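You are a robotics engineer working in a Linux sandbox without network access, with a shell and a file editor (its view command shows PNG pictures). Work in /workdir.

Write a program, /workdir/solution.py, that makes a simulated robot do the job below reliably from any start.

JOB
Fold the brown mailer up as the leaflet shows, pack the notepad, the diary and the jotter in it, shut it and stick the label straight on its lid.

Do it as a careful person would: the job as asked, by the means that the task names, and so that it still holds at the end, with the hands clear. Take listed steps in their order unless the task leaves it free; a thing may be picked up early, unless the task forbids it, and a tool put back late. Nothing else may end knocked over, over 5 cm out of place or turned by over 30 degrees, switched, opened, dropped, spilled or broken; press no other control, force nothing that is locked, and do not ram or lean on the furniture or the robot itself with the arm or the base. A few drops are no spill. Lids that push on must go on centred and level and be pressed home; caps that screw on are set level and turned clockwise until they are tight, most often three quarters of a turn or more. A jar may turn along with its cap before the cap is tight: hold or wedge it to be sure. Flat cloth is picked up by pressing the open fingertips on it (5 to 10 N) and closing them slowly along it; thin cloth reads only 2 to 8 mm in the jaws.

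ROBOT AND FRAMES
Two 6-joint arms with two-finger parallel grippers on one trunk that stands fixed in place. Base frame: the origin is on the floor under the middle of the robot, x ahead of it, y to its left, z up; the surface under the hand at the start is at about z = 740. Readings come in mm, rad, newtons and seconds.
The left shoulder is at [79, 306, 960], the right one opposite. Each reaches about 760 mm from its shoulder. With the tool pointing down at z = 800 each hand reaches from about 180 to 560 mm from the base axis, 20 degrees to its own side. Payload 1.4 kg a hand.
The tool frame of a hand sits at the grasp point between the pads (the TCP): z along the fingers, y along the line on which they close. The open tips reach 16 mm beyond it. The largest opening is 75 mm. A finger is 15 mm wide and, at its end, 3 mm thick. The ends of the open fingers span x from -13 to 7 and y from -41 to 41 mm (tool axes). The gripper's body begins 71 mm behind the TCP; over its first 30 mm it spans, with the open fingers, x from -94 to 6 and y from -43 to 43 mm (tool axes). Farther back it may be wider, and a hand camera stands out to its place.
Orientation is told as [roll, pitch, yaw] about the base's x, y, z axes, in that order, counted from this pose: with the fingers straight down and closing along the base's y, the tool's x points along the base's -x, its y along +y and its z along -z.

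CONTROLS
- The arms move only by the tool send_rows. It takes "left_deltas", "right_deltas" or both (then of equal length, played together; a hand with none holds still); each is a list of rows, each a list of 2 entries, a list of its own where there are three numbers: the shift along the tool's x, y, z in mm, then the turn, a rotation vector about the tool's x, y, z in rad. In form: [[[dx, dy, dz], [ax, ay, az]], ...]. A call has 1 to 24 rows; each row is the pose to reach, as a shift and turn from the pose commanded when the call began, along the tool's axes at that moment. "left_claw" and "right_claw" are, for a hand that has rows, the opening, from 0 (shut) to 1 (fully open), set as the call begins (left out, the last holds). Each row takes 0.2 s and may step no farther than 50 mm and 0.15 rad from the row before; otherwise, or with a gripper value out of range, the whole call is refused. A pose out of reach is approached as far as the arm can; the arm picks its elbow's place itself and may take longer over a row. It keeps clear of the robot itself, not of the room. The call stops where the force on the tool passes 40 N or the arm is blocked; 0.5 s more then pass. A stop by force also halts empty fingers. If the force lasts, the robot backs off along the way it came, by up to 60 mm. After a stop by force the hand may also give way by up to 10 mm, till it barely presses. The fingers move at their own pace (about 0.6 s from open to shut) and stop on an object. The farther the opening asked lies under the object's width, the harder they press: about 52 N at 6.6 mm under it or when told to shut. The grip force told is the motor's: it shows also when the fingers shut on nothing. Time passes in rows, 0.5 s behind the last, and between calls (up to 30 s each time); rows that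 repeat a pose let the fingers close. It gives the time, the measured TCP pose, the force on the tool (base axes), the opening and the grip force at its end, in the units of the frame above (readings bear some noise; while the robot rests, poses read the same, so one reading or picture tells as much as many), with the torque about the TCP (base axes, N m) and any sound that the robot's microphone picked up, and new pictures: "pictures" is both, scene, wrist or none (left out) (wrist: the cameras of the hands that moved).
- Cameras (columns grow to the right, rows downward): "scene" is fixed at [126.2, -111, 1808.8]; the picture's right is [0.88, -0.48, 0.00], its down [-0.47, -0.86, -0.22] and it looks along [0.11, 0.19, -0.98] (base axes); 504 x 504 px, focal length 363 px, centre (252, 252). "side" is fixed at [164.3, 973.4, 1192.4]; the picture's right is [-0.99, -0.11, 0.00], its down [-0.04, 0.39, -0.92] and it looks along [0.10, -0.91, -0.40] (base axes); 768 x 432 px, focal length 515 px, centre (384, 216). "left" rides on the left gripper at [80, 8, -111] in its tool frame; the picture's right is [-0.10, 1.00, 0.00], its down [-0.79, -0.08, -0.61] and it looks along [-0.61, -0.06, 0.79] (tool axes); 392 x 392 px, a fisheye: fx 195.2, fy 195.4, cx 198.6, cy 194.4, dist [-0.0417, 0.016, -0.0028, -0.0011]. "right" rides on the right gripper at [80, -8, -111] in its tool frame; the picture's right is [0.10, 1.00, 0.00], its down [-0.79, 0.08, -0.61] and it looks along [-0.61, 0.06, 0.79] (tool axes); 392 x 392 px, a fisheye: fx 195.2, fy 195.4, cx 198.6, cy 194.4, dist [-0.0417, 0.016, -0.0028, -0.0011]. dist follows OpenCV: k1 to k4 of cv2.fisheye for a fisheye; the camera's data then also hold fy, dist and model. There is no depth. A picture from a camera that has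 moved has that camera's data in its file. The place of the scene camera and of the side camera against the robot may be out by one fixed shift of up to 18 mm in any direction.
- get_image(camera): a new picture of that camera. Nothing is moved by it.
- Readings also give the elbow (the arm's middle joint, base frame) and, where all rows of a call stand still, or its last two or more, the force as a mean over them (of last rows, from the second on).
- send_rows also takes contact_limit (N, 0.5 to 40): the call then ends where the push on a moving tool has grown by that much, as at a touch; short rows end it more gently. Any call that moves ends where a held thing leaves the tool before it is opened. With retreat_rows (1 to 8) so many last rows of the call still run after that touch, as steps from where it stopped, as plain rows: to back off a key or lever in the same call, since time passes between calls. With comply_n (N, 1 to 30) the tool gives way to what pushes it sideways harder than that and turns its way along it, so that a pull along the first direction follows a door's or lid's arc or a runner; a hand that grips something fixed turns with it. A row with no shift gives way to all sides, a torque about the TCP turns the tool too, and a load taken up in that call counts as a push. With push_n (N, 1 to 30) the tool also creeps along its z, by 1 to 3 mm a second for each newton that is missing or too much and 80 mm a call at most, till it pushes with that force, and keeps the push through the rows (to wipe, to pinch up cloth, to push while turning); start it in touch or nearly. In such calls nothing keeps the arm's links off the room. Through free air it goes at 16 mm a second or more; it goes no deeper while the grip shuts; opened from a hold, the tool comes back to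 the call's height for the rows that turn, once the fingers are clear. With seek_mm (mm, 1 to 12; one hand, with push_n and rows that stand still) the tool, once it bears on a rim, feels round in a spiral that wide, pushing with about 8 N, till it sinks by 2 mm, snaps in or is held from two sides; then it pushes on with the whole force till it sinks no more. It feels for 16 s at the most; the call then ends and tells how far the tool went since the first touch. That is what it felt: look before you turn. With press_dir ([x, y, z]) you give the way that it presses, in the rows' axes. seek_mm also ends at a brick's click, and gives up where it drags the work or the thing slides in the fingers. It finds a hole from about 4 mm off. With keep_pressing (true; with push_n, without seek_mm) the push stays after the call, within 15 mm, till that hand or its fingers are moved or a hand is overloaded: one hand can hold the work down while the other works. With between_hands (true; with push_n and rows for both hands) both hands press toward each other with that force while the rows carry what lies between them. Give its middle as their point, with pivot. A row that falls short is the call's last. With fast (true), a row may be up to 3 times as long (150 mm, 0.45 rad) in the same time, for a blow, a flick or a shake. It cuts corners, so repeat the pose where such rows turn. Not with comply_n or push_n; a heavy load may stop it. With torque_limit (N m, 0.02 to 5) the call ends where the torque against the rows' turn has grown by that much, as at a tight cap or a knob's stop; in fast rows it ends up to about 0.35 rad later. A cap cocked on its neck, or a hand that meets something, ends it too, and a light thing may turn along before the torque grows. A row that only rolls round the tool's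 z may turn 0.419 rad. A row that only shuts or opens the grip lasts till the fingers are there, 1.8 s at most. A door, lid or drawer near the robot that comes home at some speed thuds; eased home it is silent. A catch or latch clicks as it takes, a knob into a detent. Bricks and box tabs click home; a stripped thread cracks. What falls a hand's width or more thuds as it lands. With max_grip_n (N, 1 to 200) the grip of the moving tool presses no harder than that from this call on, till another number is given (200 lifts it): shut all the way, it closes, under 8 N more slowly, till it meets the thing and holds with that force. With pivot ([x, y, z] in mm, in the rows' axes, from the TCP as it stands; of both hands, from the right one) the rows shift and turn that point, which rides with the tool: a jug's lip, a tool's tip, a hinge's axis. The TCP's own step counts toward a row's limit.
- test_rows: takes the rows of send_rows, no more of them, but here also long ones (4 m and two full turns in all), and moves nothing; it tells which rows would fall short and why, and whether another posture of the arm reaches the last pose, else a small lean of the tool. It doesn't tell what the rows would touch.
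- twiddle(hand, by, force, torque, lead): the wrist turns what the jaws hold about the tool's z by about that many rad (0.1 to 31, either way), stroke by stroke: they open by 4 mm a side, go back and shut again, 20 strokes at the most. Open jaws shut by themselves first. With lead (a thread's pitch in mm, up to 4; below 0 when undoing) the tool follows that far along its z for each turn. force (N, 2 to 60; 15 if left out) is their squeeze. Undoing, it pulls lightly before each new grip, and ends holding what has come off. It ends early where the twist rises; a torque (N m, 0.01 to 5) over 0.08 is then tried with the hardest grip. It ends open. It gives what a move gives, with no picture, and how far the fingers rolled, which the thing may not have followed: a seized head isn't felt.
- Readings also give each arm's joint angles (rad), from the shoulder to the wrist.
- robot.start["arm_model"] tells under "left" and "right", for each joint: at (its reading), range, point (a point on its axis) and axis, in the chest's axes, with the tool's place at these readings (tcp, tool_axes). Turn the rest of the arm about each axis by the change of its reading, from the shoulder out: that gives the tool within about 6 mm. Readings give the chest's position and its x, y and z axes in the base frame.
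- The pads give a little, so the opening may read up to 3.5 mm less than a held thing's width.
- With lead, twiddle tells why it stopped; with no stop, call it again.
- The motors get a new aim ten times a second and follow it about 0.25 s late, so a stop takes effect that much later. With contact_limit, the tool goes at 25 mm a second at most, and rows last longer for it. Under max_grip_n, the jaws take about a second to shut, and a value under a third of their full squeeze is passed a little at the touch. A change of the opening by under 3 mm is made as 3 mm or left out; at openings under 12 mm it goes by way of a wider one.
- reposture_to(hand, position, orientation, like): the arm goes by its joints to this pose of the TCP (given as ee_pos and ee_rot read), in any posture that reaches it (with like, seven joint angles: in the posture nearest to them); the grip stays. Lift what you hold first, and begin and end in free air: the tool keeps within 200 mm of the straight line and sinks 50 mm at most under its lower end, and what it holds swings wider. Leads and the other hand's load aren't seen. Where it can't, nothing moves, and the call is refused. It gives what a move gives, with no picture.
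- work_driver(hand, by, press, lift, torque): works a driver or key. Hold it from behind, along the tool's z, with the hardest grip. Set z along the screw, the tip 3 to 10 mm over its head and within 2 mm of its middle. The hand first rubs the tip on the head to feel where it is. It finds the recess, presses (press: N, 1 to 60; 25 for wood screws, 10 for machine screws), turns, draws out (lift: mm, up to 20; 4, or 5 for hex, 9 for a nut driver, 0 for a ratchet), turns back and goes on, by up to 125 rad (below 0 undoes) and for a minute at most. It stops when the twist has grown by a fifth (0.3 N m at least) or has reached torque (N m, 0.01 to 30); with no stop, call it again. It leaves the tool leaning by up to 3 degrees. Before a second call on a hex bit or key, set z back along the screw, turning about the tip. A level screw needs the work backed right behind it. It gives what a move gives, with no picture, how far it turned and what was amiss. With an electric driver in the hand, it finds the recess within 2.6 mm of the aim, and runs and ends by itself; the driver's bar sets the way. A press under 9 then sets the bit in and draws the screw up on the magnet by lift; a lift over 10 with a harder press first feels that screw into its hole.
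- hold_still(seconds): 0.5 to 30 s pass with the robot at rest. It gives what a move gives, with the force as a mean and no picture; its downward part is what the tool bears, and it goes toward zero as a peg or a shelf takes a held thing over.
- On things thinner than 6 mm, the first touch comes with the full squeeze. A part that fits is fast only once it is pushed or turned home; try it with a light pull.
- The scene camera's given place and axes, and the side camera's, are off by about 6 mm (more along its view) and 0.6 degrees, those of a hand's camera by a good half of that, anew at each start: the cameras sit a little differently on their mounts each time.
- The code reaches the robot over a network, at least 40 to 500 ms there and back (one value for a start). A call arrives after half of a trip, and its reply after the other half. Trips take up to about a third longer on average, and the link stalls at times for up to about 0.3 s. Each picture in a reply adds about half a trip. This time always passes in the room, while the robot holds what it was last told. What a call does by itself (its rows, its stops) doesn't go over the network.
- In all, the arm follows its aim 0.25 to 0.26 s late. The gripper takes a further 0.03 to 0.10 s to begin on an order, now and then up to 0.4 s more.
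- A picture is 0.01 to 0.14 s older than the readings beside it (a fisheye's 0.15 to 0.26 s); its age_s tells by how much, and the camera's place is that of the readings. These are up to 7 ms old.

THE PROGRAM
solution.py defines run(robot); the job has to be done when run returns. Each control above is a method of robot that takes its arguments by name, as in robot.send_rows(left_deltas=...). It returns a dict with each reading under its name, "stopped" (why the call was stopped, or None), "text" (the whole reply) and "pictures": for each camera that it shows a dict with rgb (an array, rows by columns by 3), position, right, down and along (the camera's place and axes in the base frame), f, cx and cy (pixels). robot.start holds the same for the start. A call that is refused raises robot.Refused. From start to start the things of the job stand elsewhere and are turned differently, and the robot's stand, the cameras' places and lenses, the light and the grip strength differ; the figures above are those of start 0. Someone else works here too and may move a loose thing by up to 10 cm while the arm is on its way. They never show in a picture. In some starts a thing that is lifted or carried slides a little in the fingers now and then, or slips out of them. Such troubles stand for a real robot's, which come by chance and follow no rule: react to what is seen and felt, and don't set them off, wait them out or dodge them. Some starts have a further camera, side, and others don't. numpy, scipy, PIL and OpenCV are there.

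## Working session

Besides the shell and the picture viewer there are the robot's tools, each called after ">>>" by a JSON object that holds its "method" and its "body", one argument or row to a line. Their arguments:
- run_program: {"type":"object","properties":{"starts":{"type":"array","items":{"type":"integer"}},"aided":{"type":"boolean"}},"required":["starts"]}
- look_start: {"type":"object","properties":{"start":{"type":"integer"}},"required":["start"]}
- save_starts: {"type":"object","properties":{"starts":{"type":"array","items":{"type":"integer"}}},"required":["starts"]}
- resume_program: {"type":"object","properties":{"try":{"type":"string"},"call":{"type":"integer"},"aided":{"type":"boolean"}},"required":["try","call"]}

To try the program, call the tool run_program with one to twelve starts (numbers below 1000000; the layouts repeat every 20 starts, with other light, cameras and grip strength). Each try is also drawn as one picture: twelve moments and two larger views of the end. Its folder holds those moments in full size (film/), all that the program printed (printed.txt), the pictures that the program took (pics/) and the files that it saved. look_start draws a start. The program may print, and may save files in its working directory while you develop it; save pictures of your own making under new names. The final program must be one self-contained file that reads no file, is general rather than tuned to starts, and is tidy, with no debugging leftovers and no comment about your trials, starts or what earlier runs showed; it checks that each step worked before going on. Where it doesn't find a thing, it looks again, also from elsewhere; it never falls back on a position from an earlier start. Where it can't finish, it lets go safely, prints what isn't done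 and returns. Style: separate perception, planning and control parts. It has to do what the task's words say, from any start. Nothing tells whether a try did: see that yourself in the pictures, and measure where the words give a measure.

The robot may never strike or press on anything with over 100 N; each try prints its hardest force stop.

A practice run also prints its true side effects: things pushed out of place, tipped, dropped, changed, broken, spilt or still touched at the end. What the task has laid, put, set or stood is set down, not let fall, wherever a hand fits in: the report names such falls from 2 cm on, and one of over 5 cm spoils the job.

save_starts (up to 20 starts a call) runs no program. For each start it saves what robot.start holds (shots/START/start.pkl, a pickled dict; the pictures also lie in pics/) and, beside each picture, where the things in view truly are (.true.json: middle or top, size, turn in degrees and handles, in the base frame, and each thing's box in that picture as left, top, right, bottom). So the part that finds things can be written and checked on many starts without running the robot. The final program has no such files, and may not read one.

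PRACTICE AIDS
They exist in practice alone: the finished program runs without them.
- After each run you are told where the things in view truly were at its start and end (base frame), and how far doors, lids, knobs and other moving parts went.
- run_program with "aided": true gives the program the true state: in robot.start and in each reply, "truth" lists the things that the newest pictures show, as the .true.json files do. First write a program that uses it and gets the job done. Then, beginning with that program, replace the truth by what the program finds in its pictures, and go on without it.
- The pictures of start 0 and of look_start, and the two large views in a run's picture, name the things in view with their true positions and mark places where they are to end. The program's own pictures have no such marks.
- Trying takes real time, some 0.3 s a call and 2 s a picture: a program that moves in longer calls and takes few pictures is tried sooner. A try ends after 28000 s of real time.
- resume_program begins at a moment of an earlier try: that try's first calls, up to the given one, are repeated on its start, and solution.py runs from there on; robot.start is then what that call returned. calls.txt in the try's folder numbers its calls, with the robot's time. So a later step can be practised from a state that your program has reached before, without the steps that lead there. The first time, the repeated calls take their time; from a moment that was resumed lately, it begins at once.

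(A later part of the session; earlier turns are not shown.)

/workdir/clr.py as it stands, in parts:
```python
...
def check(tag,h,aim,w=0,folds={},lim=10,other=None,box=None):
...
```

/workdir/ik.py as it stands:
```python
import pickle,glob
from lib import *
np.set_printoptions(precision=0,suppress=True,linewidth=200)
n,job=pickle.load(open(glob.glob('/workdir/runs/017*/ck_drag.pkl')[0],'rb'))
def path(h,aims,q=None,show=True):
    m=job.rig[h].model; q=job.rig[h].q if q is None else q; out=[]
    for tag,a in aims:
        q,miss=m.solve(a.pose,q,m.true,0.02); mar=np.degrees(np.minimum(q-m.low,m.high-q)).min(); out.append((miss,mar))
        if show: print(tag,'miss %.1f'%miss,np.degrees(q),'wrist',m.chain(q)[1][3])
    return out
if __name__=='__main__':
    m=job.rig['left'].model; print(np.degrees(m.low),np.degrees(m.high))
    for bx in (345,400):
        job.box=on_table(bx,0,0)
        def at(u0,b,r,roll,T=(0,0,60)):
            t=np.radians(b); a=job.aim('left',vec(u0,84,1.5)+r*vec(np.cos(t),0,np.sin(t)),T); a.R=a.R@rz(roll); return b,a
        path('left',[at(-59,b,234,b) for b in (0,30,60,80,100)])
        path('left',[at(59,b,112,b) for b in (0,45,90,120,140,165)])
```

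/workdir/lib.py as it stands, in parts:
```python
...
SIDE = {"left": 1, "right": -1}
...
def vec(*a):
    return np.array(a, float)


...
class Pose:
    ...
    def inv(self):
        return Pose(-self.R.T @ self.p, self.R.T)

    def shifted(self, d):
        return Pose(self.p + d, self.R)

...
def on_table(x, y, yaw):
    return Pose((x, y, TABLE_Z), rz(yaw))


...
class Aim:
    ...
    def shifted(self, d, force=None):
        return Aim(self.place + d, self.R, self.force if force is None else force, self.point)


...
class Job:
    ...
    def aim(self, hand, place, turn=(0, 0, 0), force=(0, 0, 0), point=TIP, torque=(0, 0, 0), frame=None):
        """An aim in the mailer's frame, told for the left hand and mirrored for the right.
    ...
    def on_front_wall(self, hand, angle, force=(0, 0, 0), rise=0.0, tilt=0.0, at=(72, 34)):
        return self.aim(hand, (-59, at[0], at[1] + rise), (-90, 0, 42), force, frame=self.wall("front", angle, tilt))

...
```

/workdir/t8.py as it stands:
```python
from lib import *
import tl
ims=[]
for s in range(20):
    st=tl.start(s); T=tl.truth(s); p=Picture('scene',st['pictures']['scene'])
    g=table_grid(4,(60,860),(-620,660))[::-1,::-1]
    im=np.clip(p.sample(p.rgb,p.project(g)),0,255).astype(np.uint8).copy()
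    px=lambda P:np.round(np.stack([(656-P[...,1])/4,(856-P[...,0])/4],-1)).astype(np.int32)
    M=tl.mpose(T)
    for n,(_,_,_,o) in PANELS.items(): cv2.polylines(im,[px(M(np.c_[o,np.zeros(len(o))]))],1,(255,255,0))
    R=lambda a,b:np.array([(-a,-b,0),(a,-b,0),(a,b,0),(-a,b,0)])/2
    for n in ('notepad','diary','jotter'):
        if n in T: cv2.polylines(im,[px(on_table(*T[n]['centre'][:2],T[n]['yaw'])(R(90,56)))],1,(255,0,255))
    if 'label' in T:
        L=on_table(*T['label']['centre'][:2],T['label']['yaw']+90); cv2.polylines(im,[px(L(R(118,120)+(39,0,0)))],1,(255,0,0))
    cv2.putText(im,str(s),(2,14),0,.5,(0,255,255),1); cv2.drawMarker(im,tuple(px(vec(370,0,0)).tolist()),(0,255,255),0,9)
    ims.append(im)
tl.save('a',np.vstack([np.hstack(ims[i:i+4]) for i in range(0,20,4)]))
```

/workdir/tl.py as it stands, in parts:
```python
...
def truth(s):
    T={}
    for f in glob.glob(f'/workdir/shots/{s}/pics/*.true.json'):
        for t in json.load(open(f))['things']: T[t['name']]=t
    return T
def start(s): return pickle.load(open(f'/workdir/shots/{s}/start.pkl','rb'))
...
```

>>> {"method": "resume_program", "body": {
  "try": "runs/041_start15",
  "call": 108,
  "aided": true
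}}

```text
start 15: the program ran to its end; ended at 223 s after 32 calls; force stops 1, the hardest at 40 N; side effects: order box front is still touched; picture: runs/053_start15/film.png
truly, at the start (base frame, mm): brown mailer middle [322.0, -11.0, 741.0], turned -82.0 degrees; notepad middle [342.0, 322.0, 748.0], turned -13.0 degrees; brown mailer inside top [326.0, -10.0, 743.0], turned -82.0 degrees; diary middle [472.0, 390.0, 748.0], turned 6.0 degrees; jotter middle [472.0, 270.0, 748.0], turned -127.0 degrees; label middle [506.0, -268.0, 815.0], turned -88.0 degrees; brown mailer front wall middle [235.0, -23.0, 741.0], turned to 0.0 degrees (shut 90.0, open 0.0); brown mailer left inner wall middle [295.0, 189.0, 741.0], turned to 0.0 degrees (shut 90.0, open 0.0); brown mailer right front ear middle [254.0, -153.0, 741.0], turned to -0.0 degrees (shut 90.0, open 0.0); brown mailer right outer wall middle [341.0, -147.0, 741.0], turned to 0.0 degrees (shut 90.0, open 0.0); brown mailer left wall top middle [299.0, 157.0, 741.0], turned to 0.0 degrees (shut 90.0, open 0.0); brown mailer left back ear middle [390.0, 131.0, 741.0], turned to 0.0 degrees (shut 90.0, open 0.0); brown mailer left front ear middle [219.0, 107.0, 741.0], turned to -0.0 degrees (shut 90.0, open 0.0); brown mailer back wall middle [410.0, 1.0, 741.0], turned to -0.0 degrees (shut 90.0, open 0.0); brown mailer left outer wall middle [304.0, 125.0, 741.0], turned to 0.0 degrees (shut 90.0, open 0.0); brown mailer right wall top middle [345.0, -179.0, 741.0], turned to 0.0 degrees (shut 90.0, open 0.0)
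truly, at the end (base frame, mm): brown mailer middle [365.0, 105.0, 742.0], turned -90.0 degrees; notepad middle [342.0, 322.0, 748.0], turned -13.0 degrees; brown mailer inside top [369.0, 105.0, 743.0], turned -90.0 degrees; diary middle [472.0, 390.0, 748.0], turned 6.0 degrees; jotter middle [474.0, 273.0, 748.0], turned -127.0 degrees; label middle [506.0, -268.0, 815.0], turned -88.0 degrees; brown mailer left front ear middle [332.0, 211.0, 770.0], turned to 87.0 degrees (shut 90.0, open 0.0); brown mailer right back ear middle [437.0, -27.0, 766.0], turned to 0.2 degrees (shut 90.0, open 0.0); brown mailer left outer wall middle [366.0, 235.0, 761.0], turned to 40.7 degrees (shut 90.0, open 0.0); brown mailer front wall middle [306.0, 105.0, 771.0], turned to 89.1 degrees (shut 90.0, open 0.0); brown mailer right lid wing middle [484.0, -14.0, 842.0], turned to 0.2 degrees (shut 90.0, open 0.0); brown mailer left wall top middle [366.0, 260.0, 782.0], turned to 1.3 degrees (shut 90.0, open 0.0); brown mailer left back ear middle [418.0, 216.0, 778.0], turned to 75.6 degrees (shut 90.0, open 0.0); brown mailer left inner wall middle [366.0, 283.0, 803.0], turned to 1.3 degrees (shut 90.0, open 0.0); brown mailer right inner wall middle [364.0, -97.0, 742.0], turned to 0.3 degrees (shut 90.0, open 0.0); brown mailer right wall top middle [364.0, -65.0, 742.0], turned to -0.3 degrees (shut 90.0, open 0.0)
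truly, parts that move: brown mailer front wall turns from 90 (shut) to 0 (open) degrees: 0 at the start, 0 to 89.1 on the way, 89.1 at the end; brown mailer left inner wall turns from 90 (shut) to 0 (open) degrees: 0 at the start, -0.1 to 7 on the way, 1.3 at the end; brown mailer right front ear turns from 90 (shut) to 0 (open) degrees: -0 at the start, -0 to 165.4 on the way, 86.5 at the end; brown mailer right outer wall turns from 90 (shut) to 0 (open) degrees: 0 at the start, 0 to 0.2 on the way, 0.1 at the end; brown mailer left wall top turns from 90 (shut) to 0 (open) degrees: 0 at the start, 0 to 7.6 on the way, 1.3 at the end; brown mailer left back ear turns from 90 (shut) to 0 (open) degrees: 0 at the start, 0 to 86.8 on the way, 75.6 at the end; brown mailer left front ear turns from 90 (shut) to 0 (open) degrees: -0 at the start, -0 to 88.4 on the way, 87 at the end; brown mailer back wall turns from 90 (shut) to 0 (open) degrees: -0 at the start, -0 to 58.8 on the way, 58.8 at the end
```

```bash
cd /workdir && cat runs/053*/log.txt | cut -c1-175
```

```text
resumed at 108 off 0.4
  TRUE[110] loc [385.7 -21.7   0.5] ypr [0.5 0.1 0. ] back=58 front=88 Lbe=76 Lfe=87 Lw=13 Rfe=1 | ~
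 [112] lifted l [-32.6 250.4  26.9] e[-2.6  0.4 -1.1] r1 F[-0.3  0.5  2.2] w0 | r [-42.6 -53.4  89.3] e[1.9 1.4 1.9] r1 F[-0.4  1.2 -3.1] w3
  TRUE[113] lifted [388.2 -21.3  29.3] ypr [ 0.4 27.5 -0.5] back=58 front=62 Lfe=87 Rfe=1 | ~Lbe=76 Lw=13
 [116] under l [-27.2 210.2  25.3] e[ 0.8  4.1 -1.5] r1 F[-1.   2.6  1.6] w0 | r [-59.8 -60.6  30.7] e[ 3.4 -5.8 -1.2] r2 F[-0.  -5.3 14.8] w3
  TRUE[117] under [387.9 -28.7   0.5] ypr [-1.7  0.  -0. ] back=58 front=80 Lbe=76 Lfe=87 Li=7 Lo=11 Lt=8 Rfe=1 | ~Lw=13
 [118] raised l [-12.  104.3 106. ] e[-2.  -8.4  3.5] r2 F[-2.6  2.6 -1.9] w0 | r [-60.1 -59.2  31. ] e[ 3.2 -4.4 -0.9] r1 F[ 0.5 -4.5 13.8] w3
  TRUE[119] raised [387.8 -28.7   0.5] ypr [-1.6  0.  -0. ] back=58 front=80 Lbe=87 Lfe=88 Li=6 Lo=85 Lt=7 Lw=13 Rfe=1 | ~
  TRUE[123] loc [387.8 -28.5   0.5] ypr [-1.7 -0.  -0. ] back=58 front=89 Lfe=87 Li=1 Lt=1 Rfe=1 | ~Lbe=87 Lo=41 Lw=13
  TRUE[130] loc [385.6 -26.9   0.6] ypr [-0.7 -0.  -0. ] front=89 Lbe=76 Lfe=87 Li=1 Lo=41 Lt=1 Rfe=1 | ~back=58 Lw=13
  TRUE[133] loc [364.5 104.8   0.4] ypr [-0.5  0.   0.1] back=59 front=89 Lbe=76 Lfe=87 Li=1 Lo=41 Lt=1 Rfe=1 | ~Lw=13
   [137] stopped in row 7 (right hand): the force on the tool passed its limit at 40 N (the readings are from after the stop); the commanded pose is now the measured one
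EXC Blocked stopped in row 7 (right hand): the force on the tool passed its limit at 40 N (the readings are from after the stop); the commanded pose is now the measured one [(
 [137] at exc l [-53.   71.5  31.2] e[-0.9 -0.3 -2.8] r1 F[-0.2 -0.1  1.6] w3 | r [ 105.7 -179.1   50.5] e[0. 0. 0.] r0 F[ 3.5  0.6 -0.3] w0
  TRUE[140] exc ([365.0, 105.0, 742.0], 0.0, 0) front=89 Lbe=76 Lfe=87 Li=1 Lo=41 Lt=1
```

```bash
cd /workdir && python3 - <<'EOF'
import tl,numpy as np
for s in range(20):
    T=tl.truth(s); m=T['brown mailer']; l=T.get('label'); o=f"{s:2d} box {m['centre'][0]:.0f},{m['centre'][1]:.0f},{m['yaw']+90:.0f}"
    if l:
        a=np.radians(l['yaw']+90); c=np.array(l['centre'][:2])+39*np.array([np.cos(a),np.sin(a)])
        o+=f" | label {l['centre'][0]:.0f},{l['centre'][1]:.0f},{l['yaw']+90:.0f} feeder {c[0]:.0f},{c[1]:.0f} ymax {c[1]+60*(abs(np.cos(a))+abs(np.sin(a))):.0f}"
    o+=' | '+' '.join(f"{T[n]['centre'][0]:.0f},{T[n]['centre'][1]:.0f}" if n in T else '?' for n in('notepad','diary','jotter'))
    print(o,'side' in tl.start(s)['pictures'])
EOF
python3 t8.py; ls -t v | head -3
```

```text
 0 box 283,55,17 | label 294,-278,17 feeder 331,-267 ymax -192 | 237,468 304,347 506,322 True
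 1 box 372,-110,15 | label 449,-439,-21 feeder 485,-453 ymax -375 | 590,138 588,274 435,228 True
 2 box 403,29,-32 | label 423,-355,-21 feeder 459,-369 ymax -291 | 375,424 430,302 638,253 True
 3 box 353,103,1 | label 245,-223,35 feeder 277,-201 ymax -117 | 314,564 454,553 511,375 True
 4 box 401,107,-5 | label 559,-234,-19 feeder 596,-247 ymax -170 | 380,444 557,352 635,451 True
 5 box 333,7,-7 | label 294,-288,-23 feeder 330,-303 ymax -225 | 252,469 395,364 486,336 True
 6 box 308,43,-4 | label 406,-203,-5 feeder 445,-206 ymax -141 | 228,411 419,458 546,340 True
 7 box 265,85,-12 | label 347,-341,33 feeder 380,-320 ymax -237 | 542,285 421,236 385,360 True
 8 box 422,-48,-27 | label 554,-349,-4 feeder 593,-352 ymax -288 | 329,241 505,324 629,169 True
 9 box 421,-20,21 | label 440,-356,27 feeder 475,-338 ymax -258 | 482,272 471,402 633,285 True
10 box 249,-35,9 | label 357,-345,-36 feeder 389,-368 ymax -284 | 499,280 220,232 486,165 True
11 box 311,-78,2 | label 398,-483,34 feeder 430,-461 ymax -378 | 530,156 258,266 434,324 True
12 box 310,-102,11 | label 361,-398,-30 feeder 395,-418 ymax -336 | 219,289 435,223 569,172 True
13 box 289,-46,-7 | label 386,-309,20 feeder 423,-296 ymax -219 | 358,457 345,317 448,310 True
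14 box 360,73,0 | label 404,-226,-7 feeder 443,-231 ymax -164 | 290,380 402,365 539,346 True
15 box 322,-11,8 | label 506,-268,2 feeder 545,-267 ymax -205 | 342,322 472,390 472,270 True
16 box 362,-131,10 | label 398,-449,28 feeder 432,-431 ymax -350 | 423,223 475,337 595,145 True
17 box 413,83,-18 | label 421,-219,-7 feeder 460,-224 ymax -157 | 314,399 488,427 627,350 True
18 box 407,-66,30 | label 604,-322,31 feeder 637,-302 ymax -220 | 336,329 506,238 491,373 True
19 box 267,75,-26 | label 333,-298,20 feeder 370,-285 ymax -208 | 458,469 322,385 518,335 True
a.png
b.png
sc1.png
```

View /workdir/v/a.png

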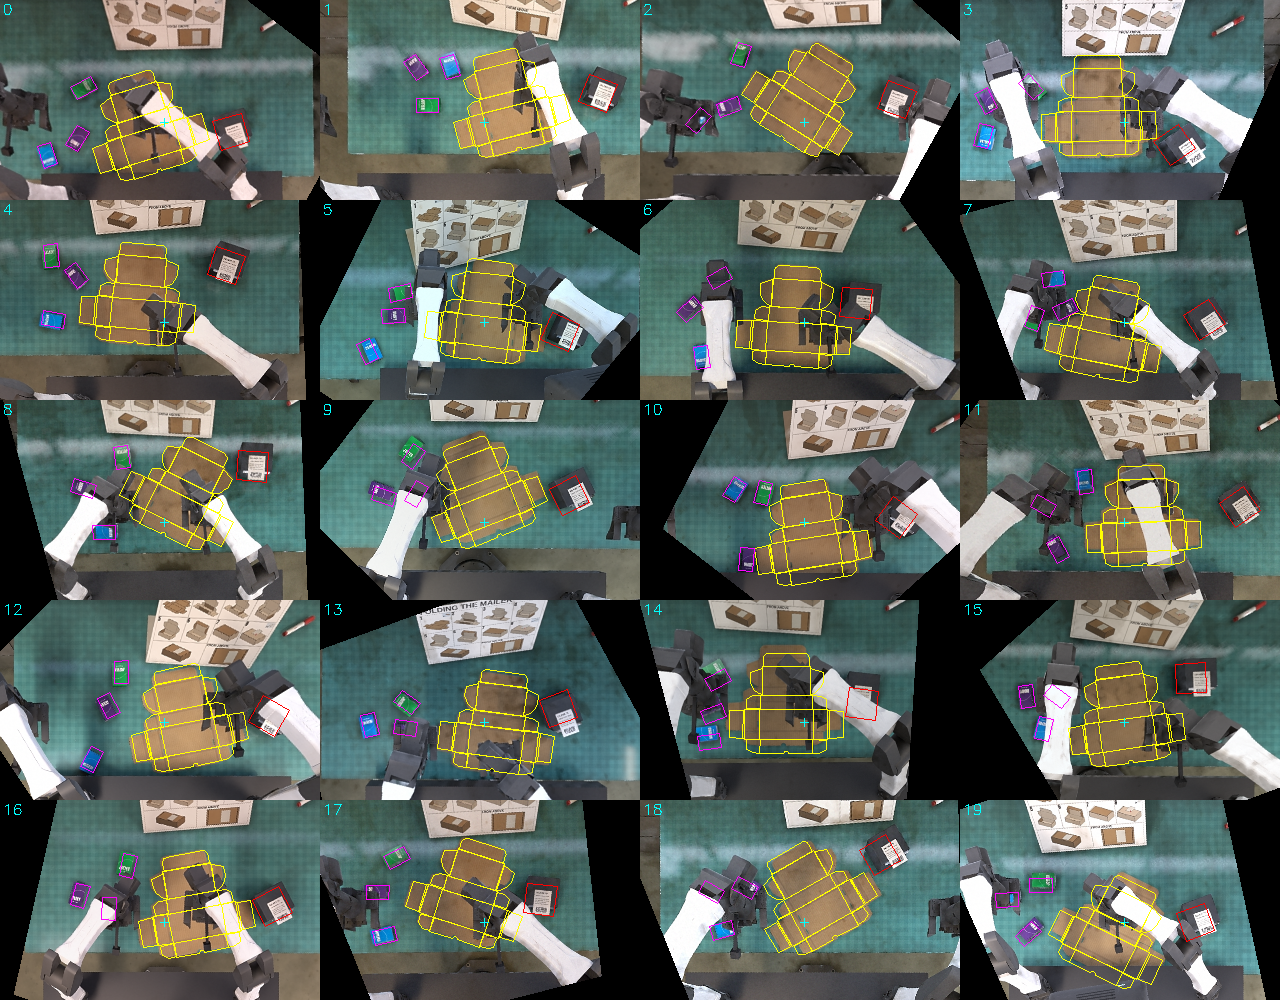

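```bash
cd /workdir
cat > t21.py <<'EOF'
from clr import *
job.box=on_table(366,104,0); L,R='left','right'
base={'front':90,'back':58,'left front ear':86,'left back ear':76,'left outer':41}; job.folds=base
def env(o):
    P=job.box.inv()(np.vstack(list(o.values()))); P=P[P[:,2]<85]; return f'     v {P[:,1].min():.0f} u {P[:,0].min():.0f}..{P[:,0].max():.0f}'
o=check('hold',L,job.on_front_wall(L,90),3,base,lim=0)
def on_ear(hand,name,angle,turn,d=(0,0,0)):
    a=job.on_ear(hand,name,angle); b=job.aim(hand,(0,0,0),turn); a.R=b.R; return a.shifted(job.box.R@(vec(*d)*(1,SIDE[hand],1)))
for name,seq in (('back',((0,(30,0,38),(20,26,60)),(0,(30,0,38),(20,20,10)),(0,(30,0,38),(20,0,0)),(0,(30,0,38),(0,0,0)),(20,(45,0,38),(0,0,0)),(45,(62,0,38),(0,0,0)),(70,(75,0,38),(0,0,0)),(120,(75,0,38),(0,0,0)),(156,(75,0,38),(0,0,0)))),
   ('front',((0,(75,0,38),(-14,0,50)),(0,(75,0,38),(-14,0,0)),(0,(75,0,38),(0,0,0)),(45,(75,0,38),(0,0,0)),(156,(75,0,38),(0,0,0))))):
  for ang,turn,d in seq:
    print(env(check(f'{name} {ang} {d}',R,on_ear(R,name,ang,turn,d),0,dict(base,**{f'right {name} ear':ang}),other=o,lim=8)))
EOF
python3 t21.py
```

```text
hold l  J3:34 
back 0 (20, 26, 60) r  J4:42 
     v -189 u 95..113
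back 0 (20, 20, 10) r  J4:50 
     v -295 u 74..195
back 0 (20, 0, 0) r  J4:53 
     v -275 u 74..199
back 0 (0, 0, 0) r  J5:53 f+/Rbe:0 f-/Rbe:1
     v -275 u 54..179
back 20 (0, 0, 0) r  J6:52 f+/Rbe:-1 f-/Rbe:-1
     v -285 u 34..166
back 45 (0, 0, 0) r  J6:33 f+/Rbe:1 f-/Rbe:0
     v -282 u 27..137
back 70 (0, 0, 0) r  J6:18 f+/Rbe:5 f-/Rbe:4
     v -267 u 14..111
back 120 (0, 0, 0) r  J6:12 f+/Rbe:8
     v -234 u 14..111
back 156 (0, 0, 0) r  J6:11 f+/back:6 f+/Rbe:4 plate/Rw:5
     v -217 u 25..124
front 0 (-14, 0, 50) r  J6:12 
     v -270 u -82..-31
front 0 (-14, 0, 0) r  J6:12 f+/Rfe:7
     v -290 u -114..-12
front 0 (0, 0, 0) r  J6:14 f+/Rfe:0 f-/Rfe:2
     v -290 u -100..2
front 45 (0, 0, 0) r  J6:14 f+/Rfe:2 f-/Rfe:7
     v -281 u -69..32
front 156 (0, 0, 0) r  J6:3 f+/Rfe:6 f-/front:5 f-/Rfe:0
     v -217 u -74..28
```

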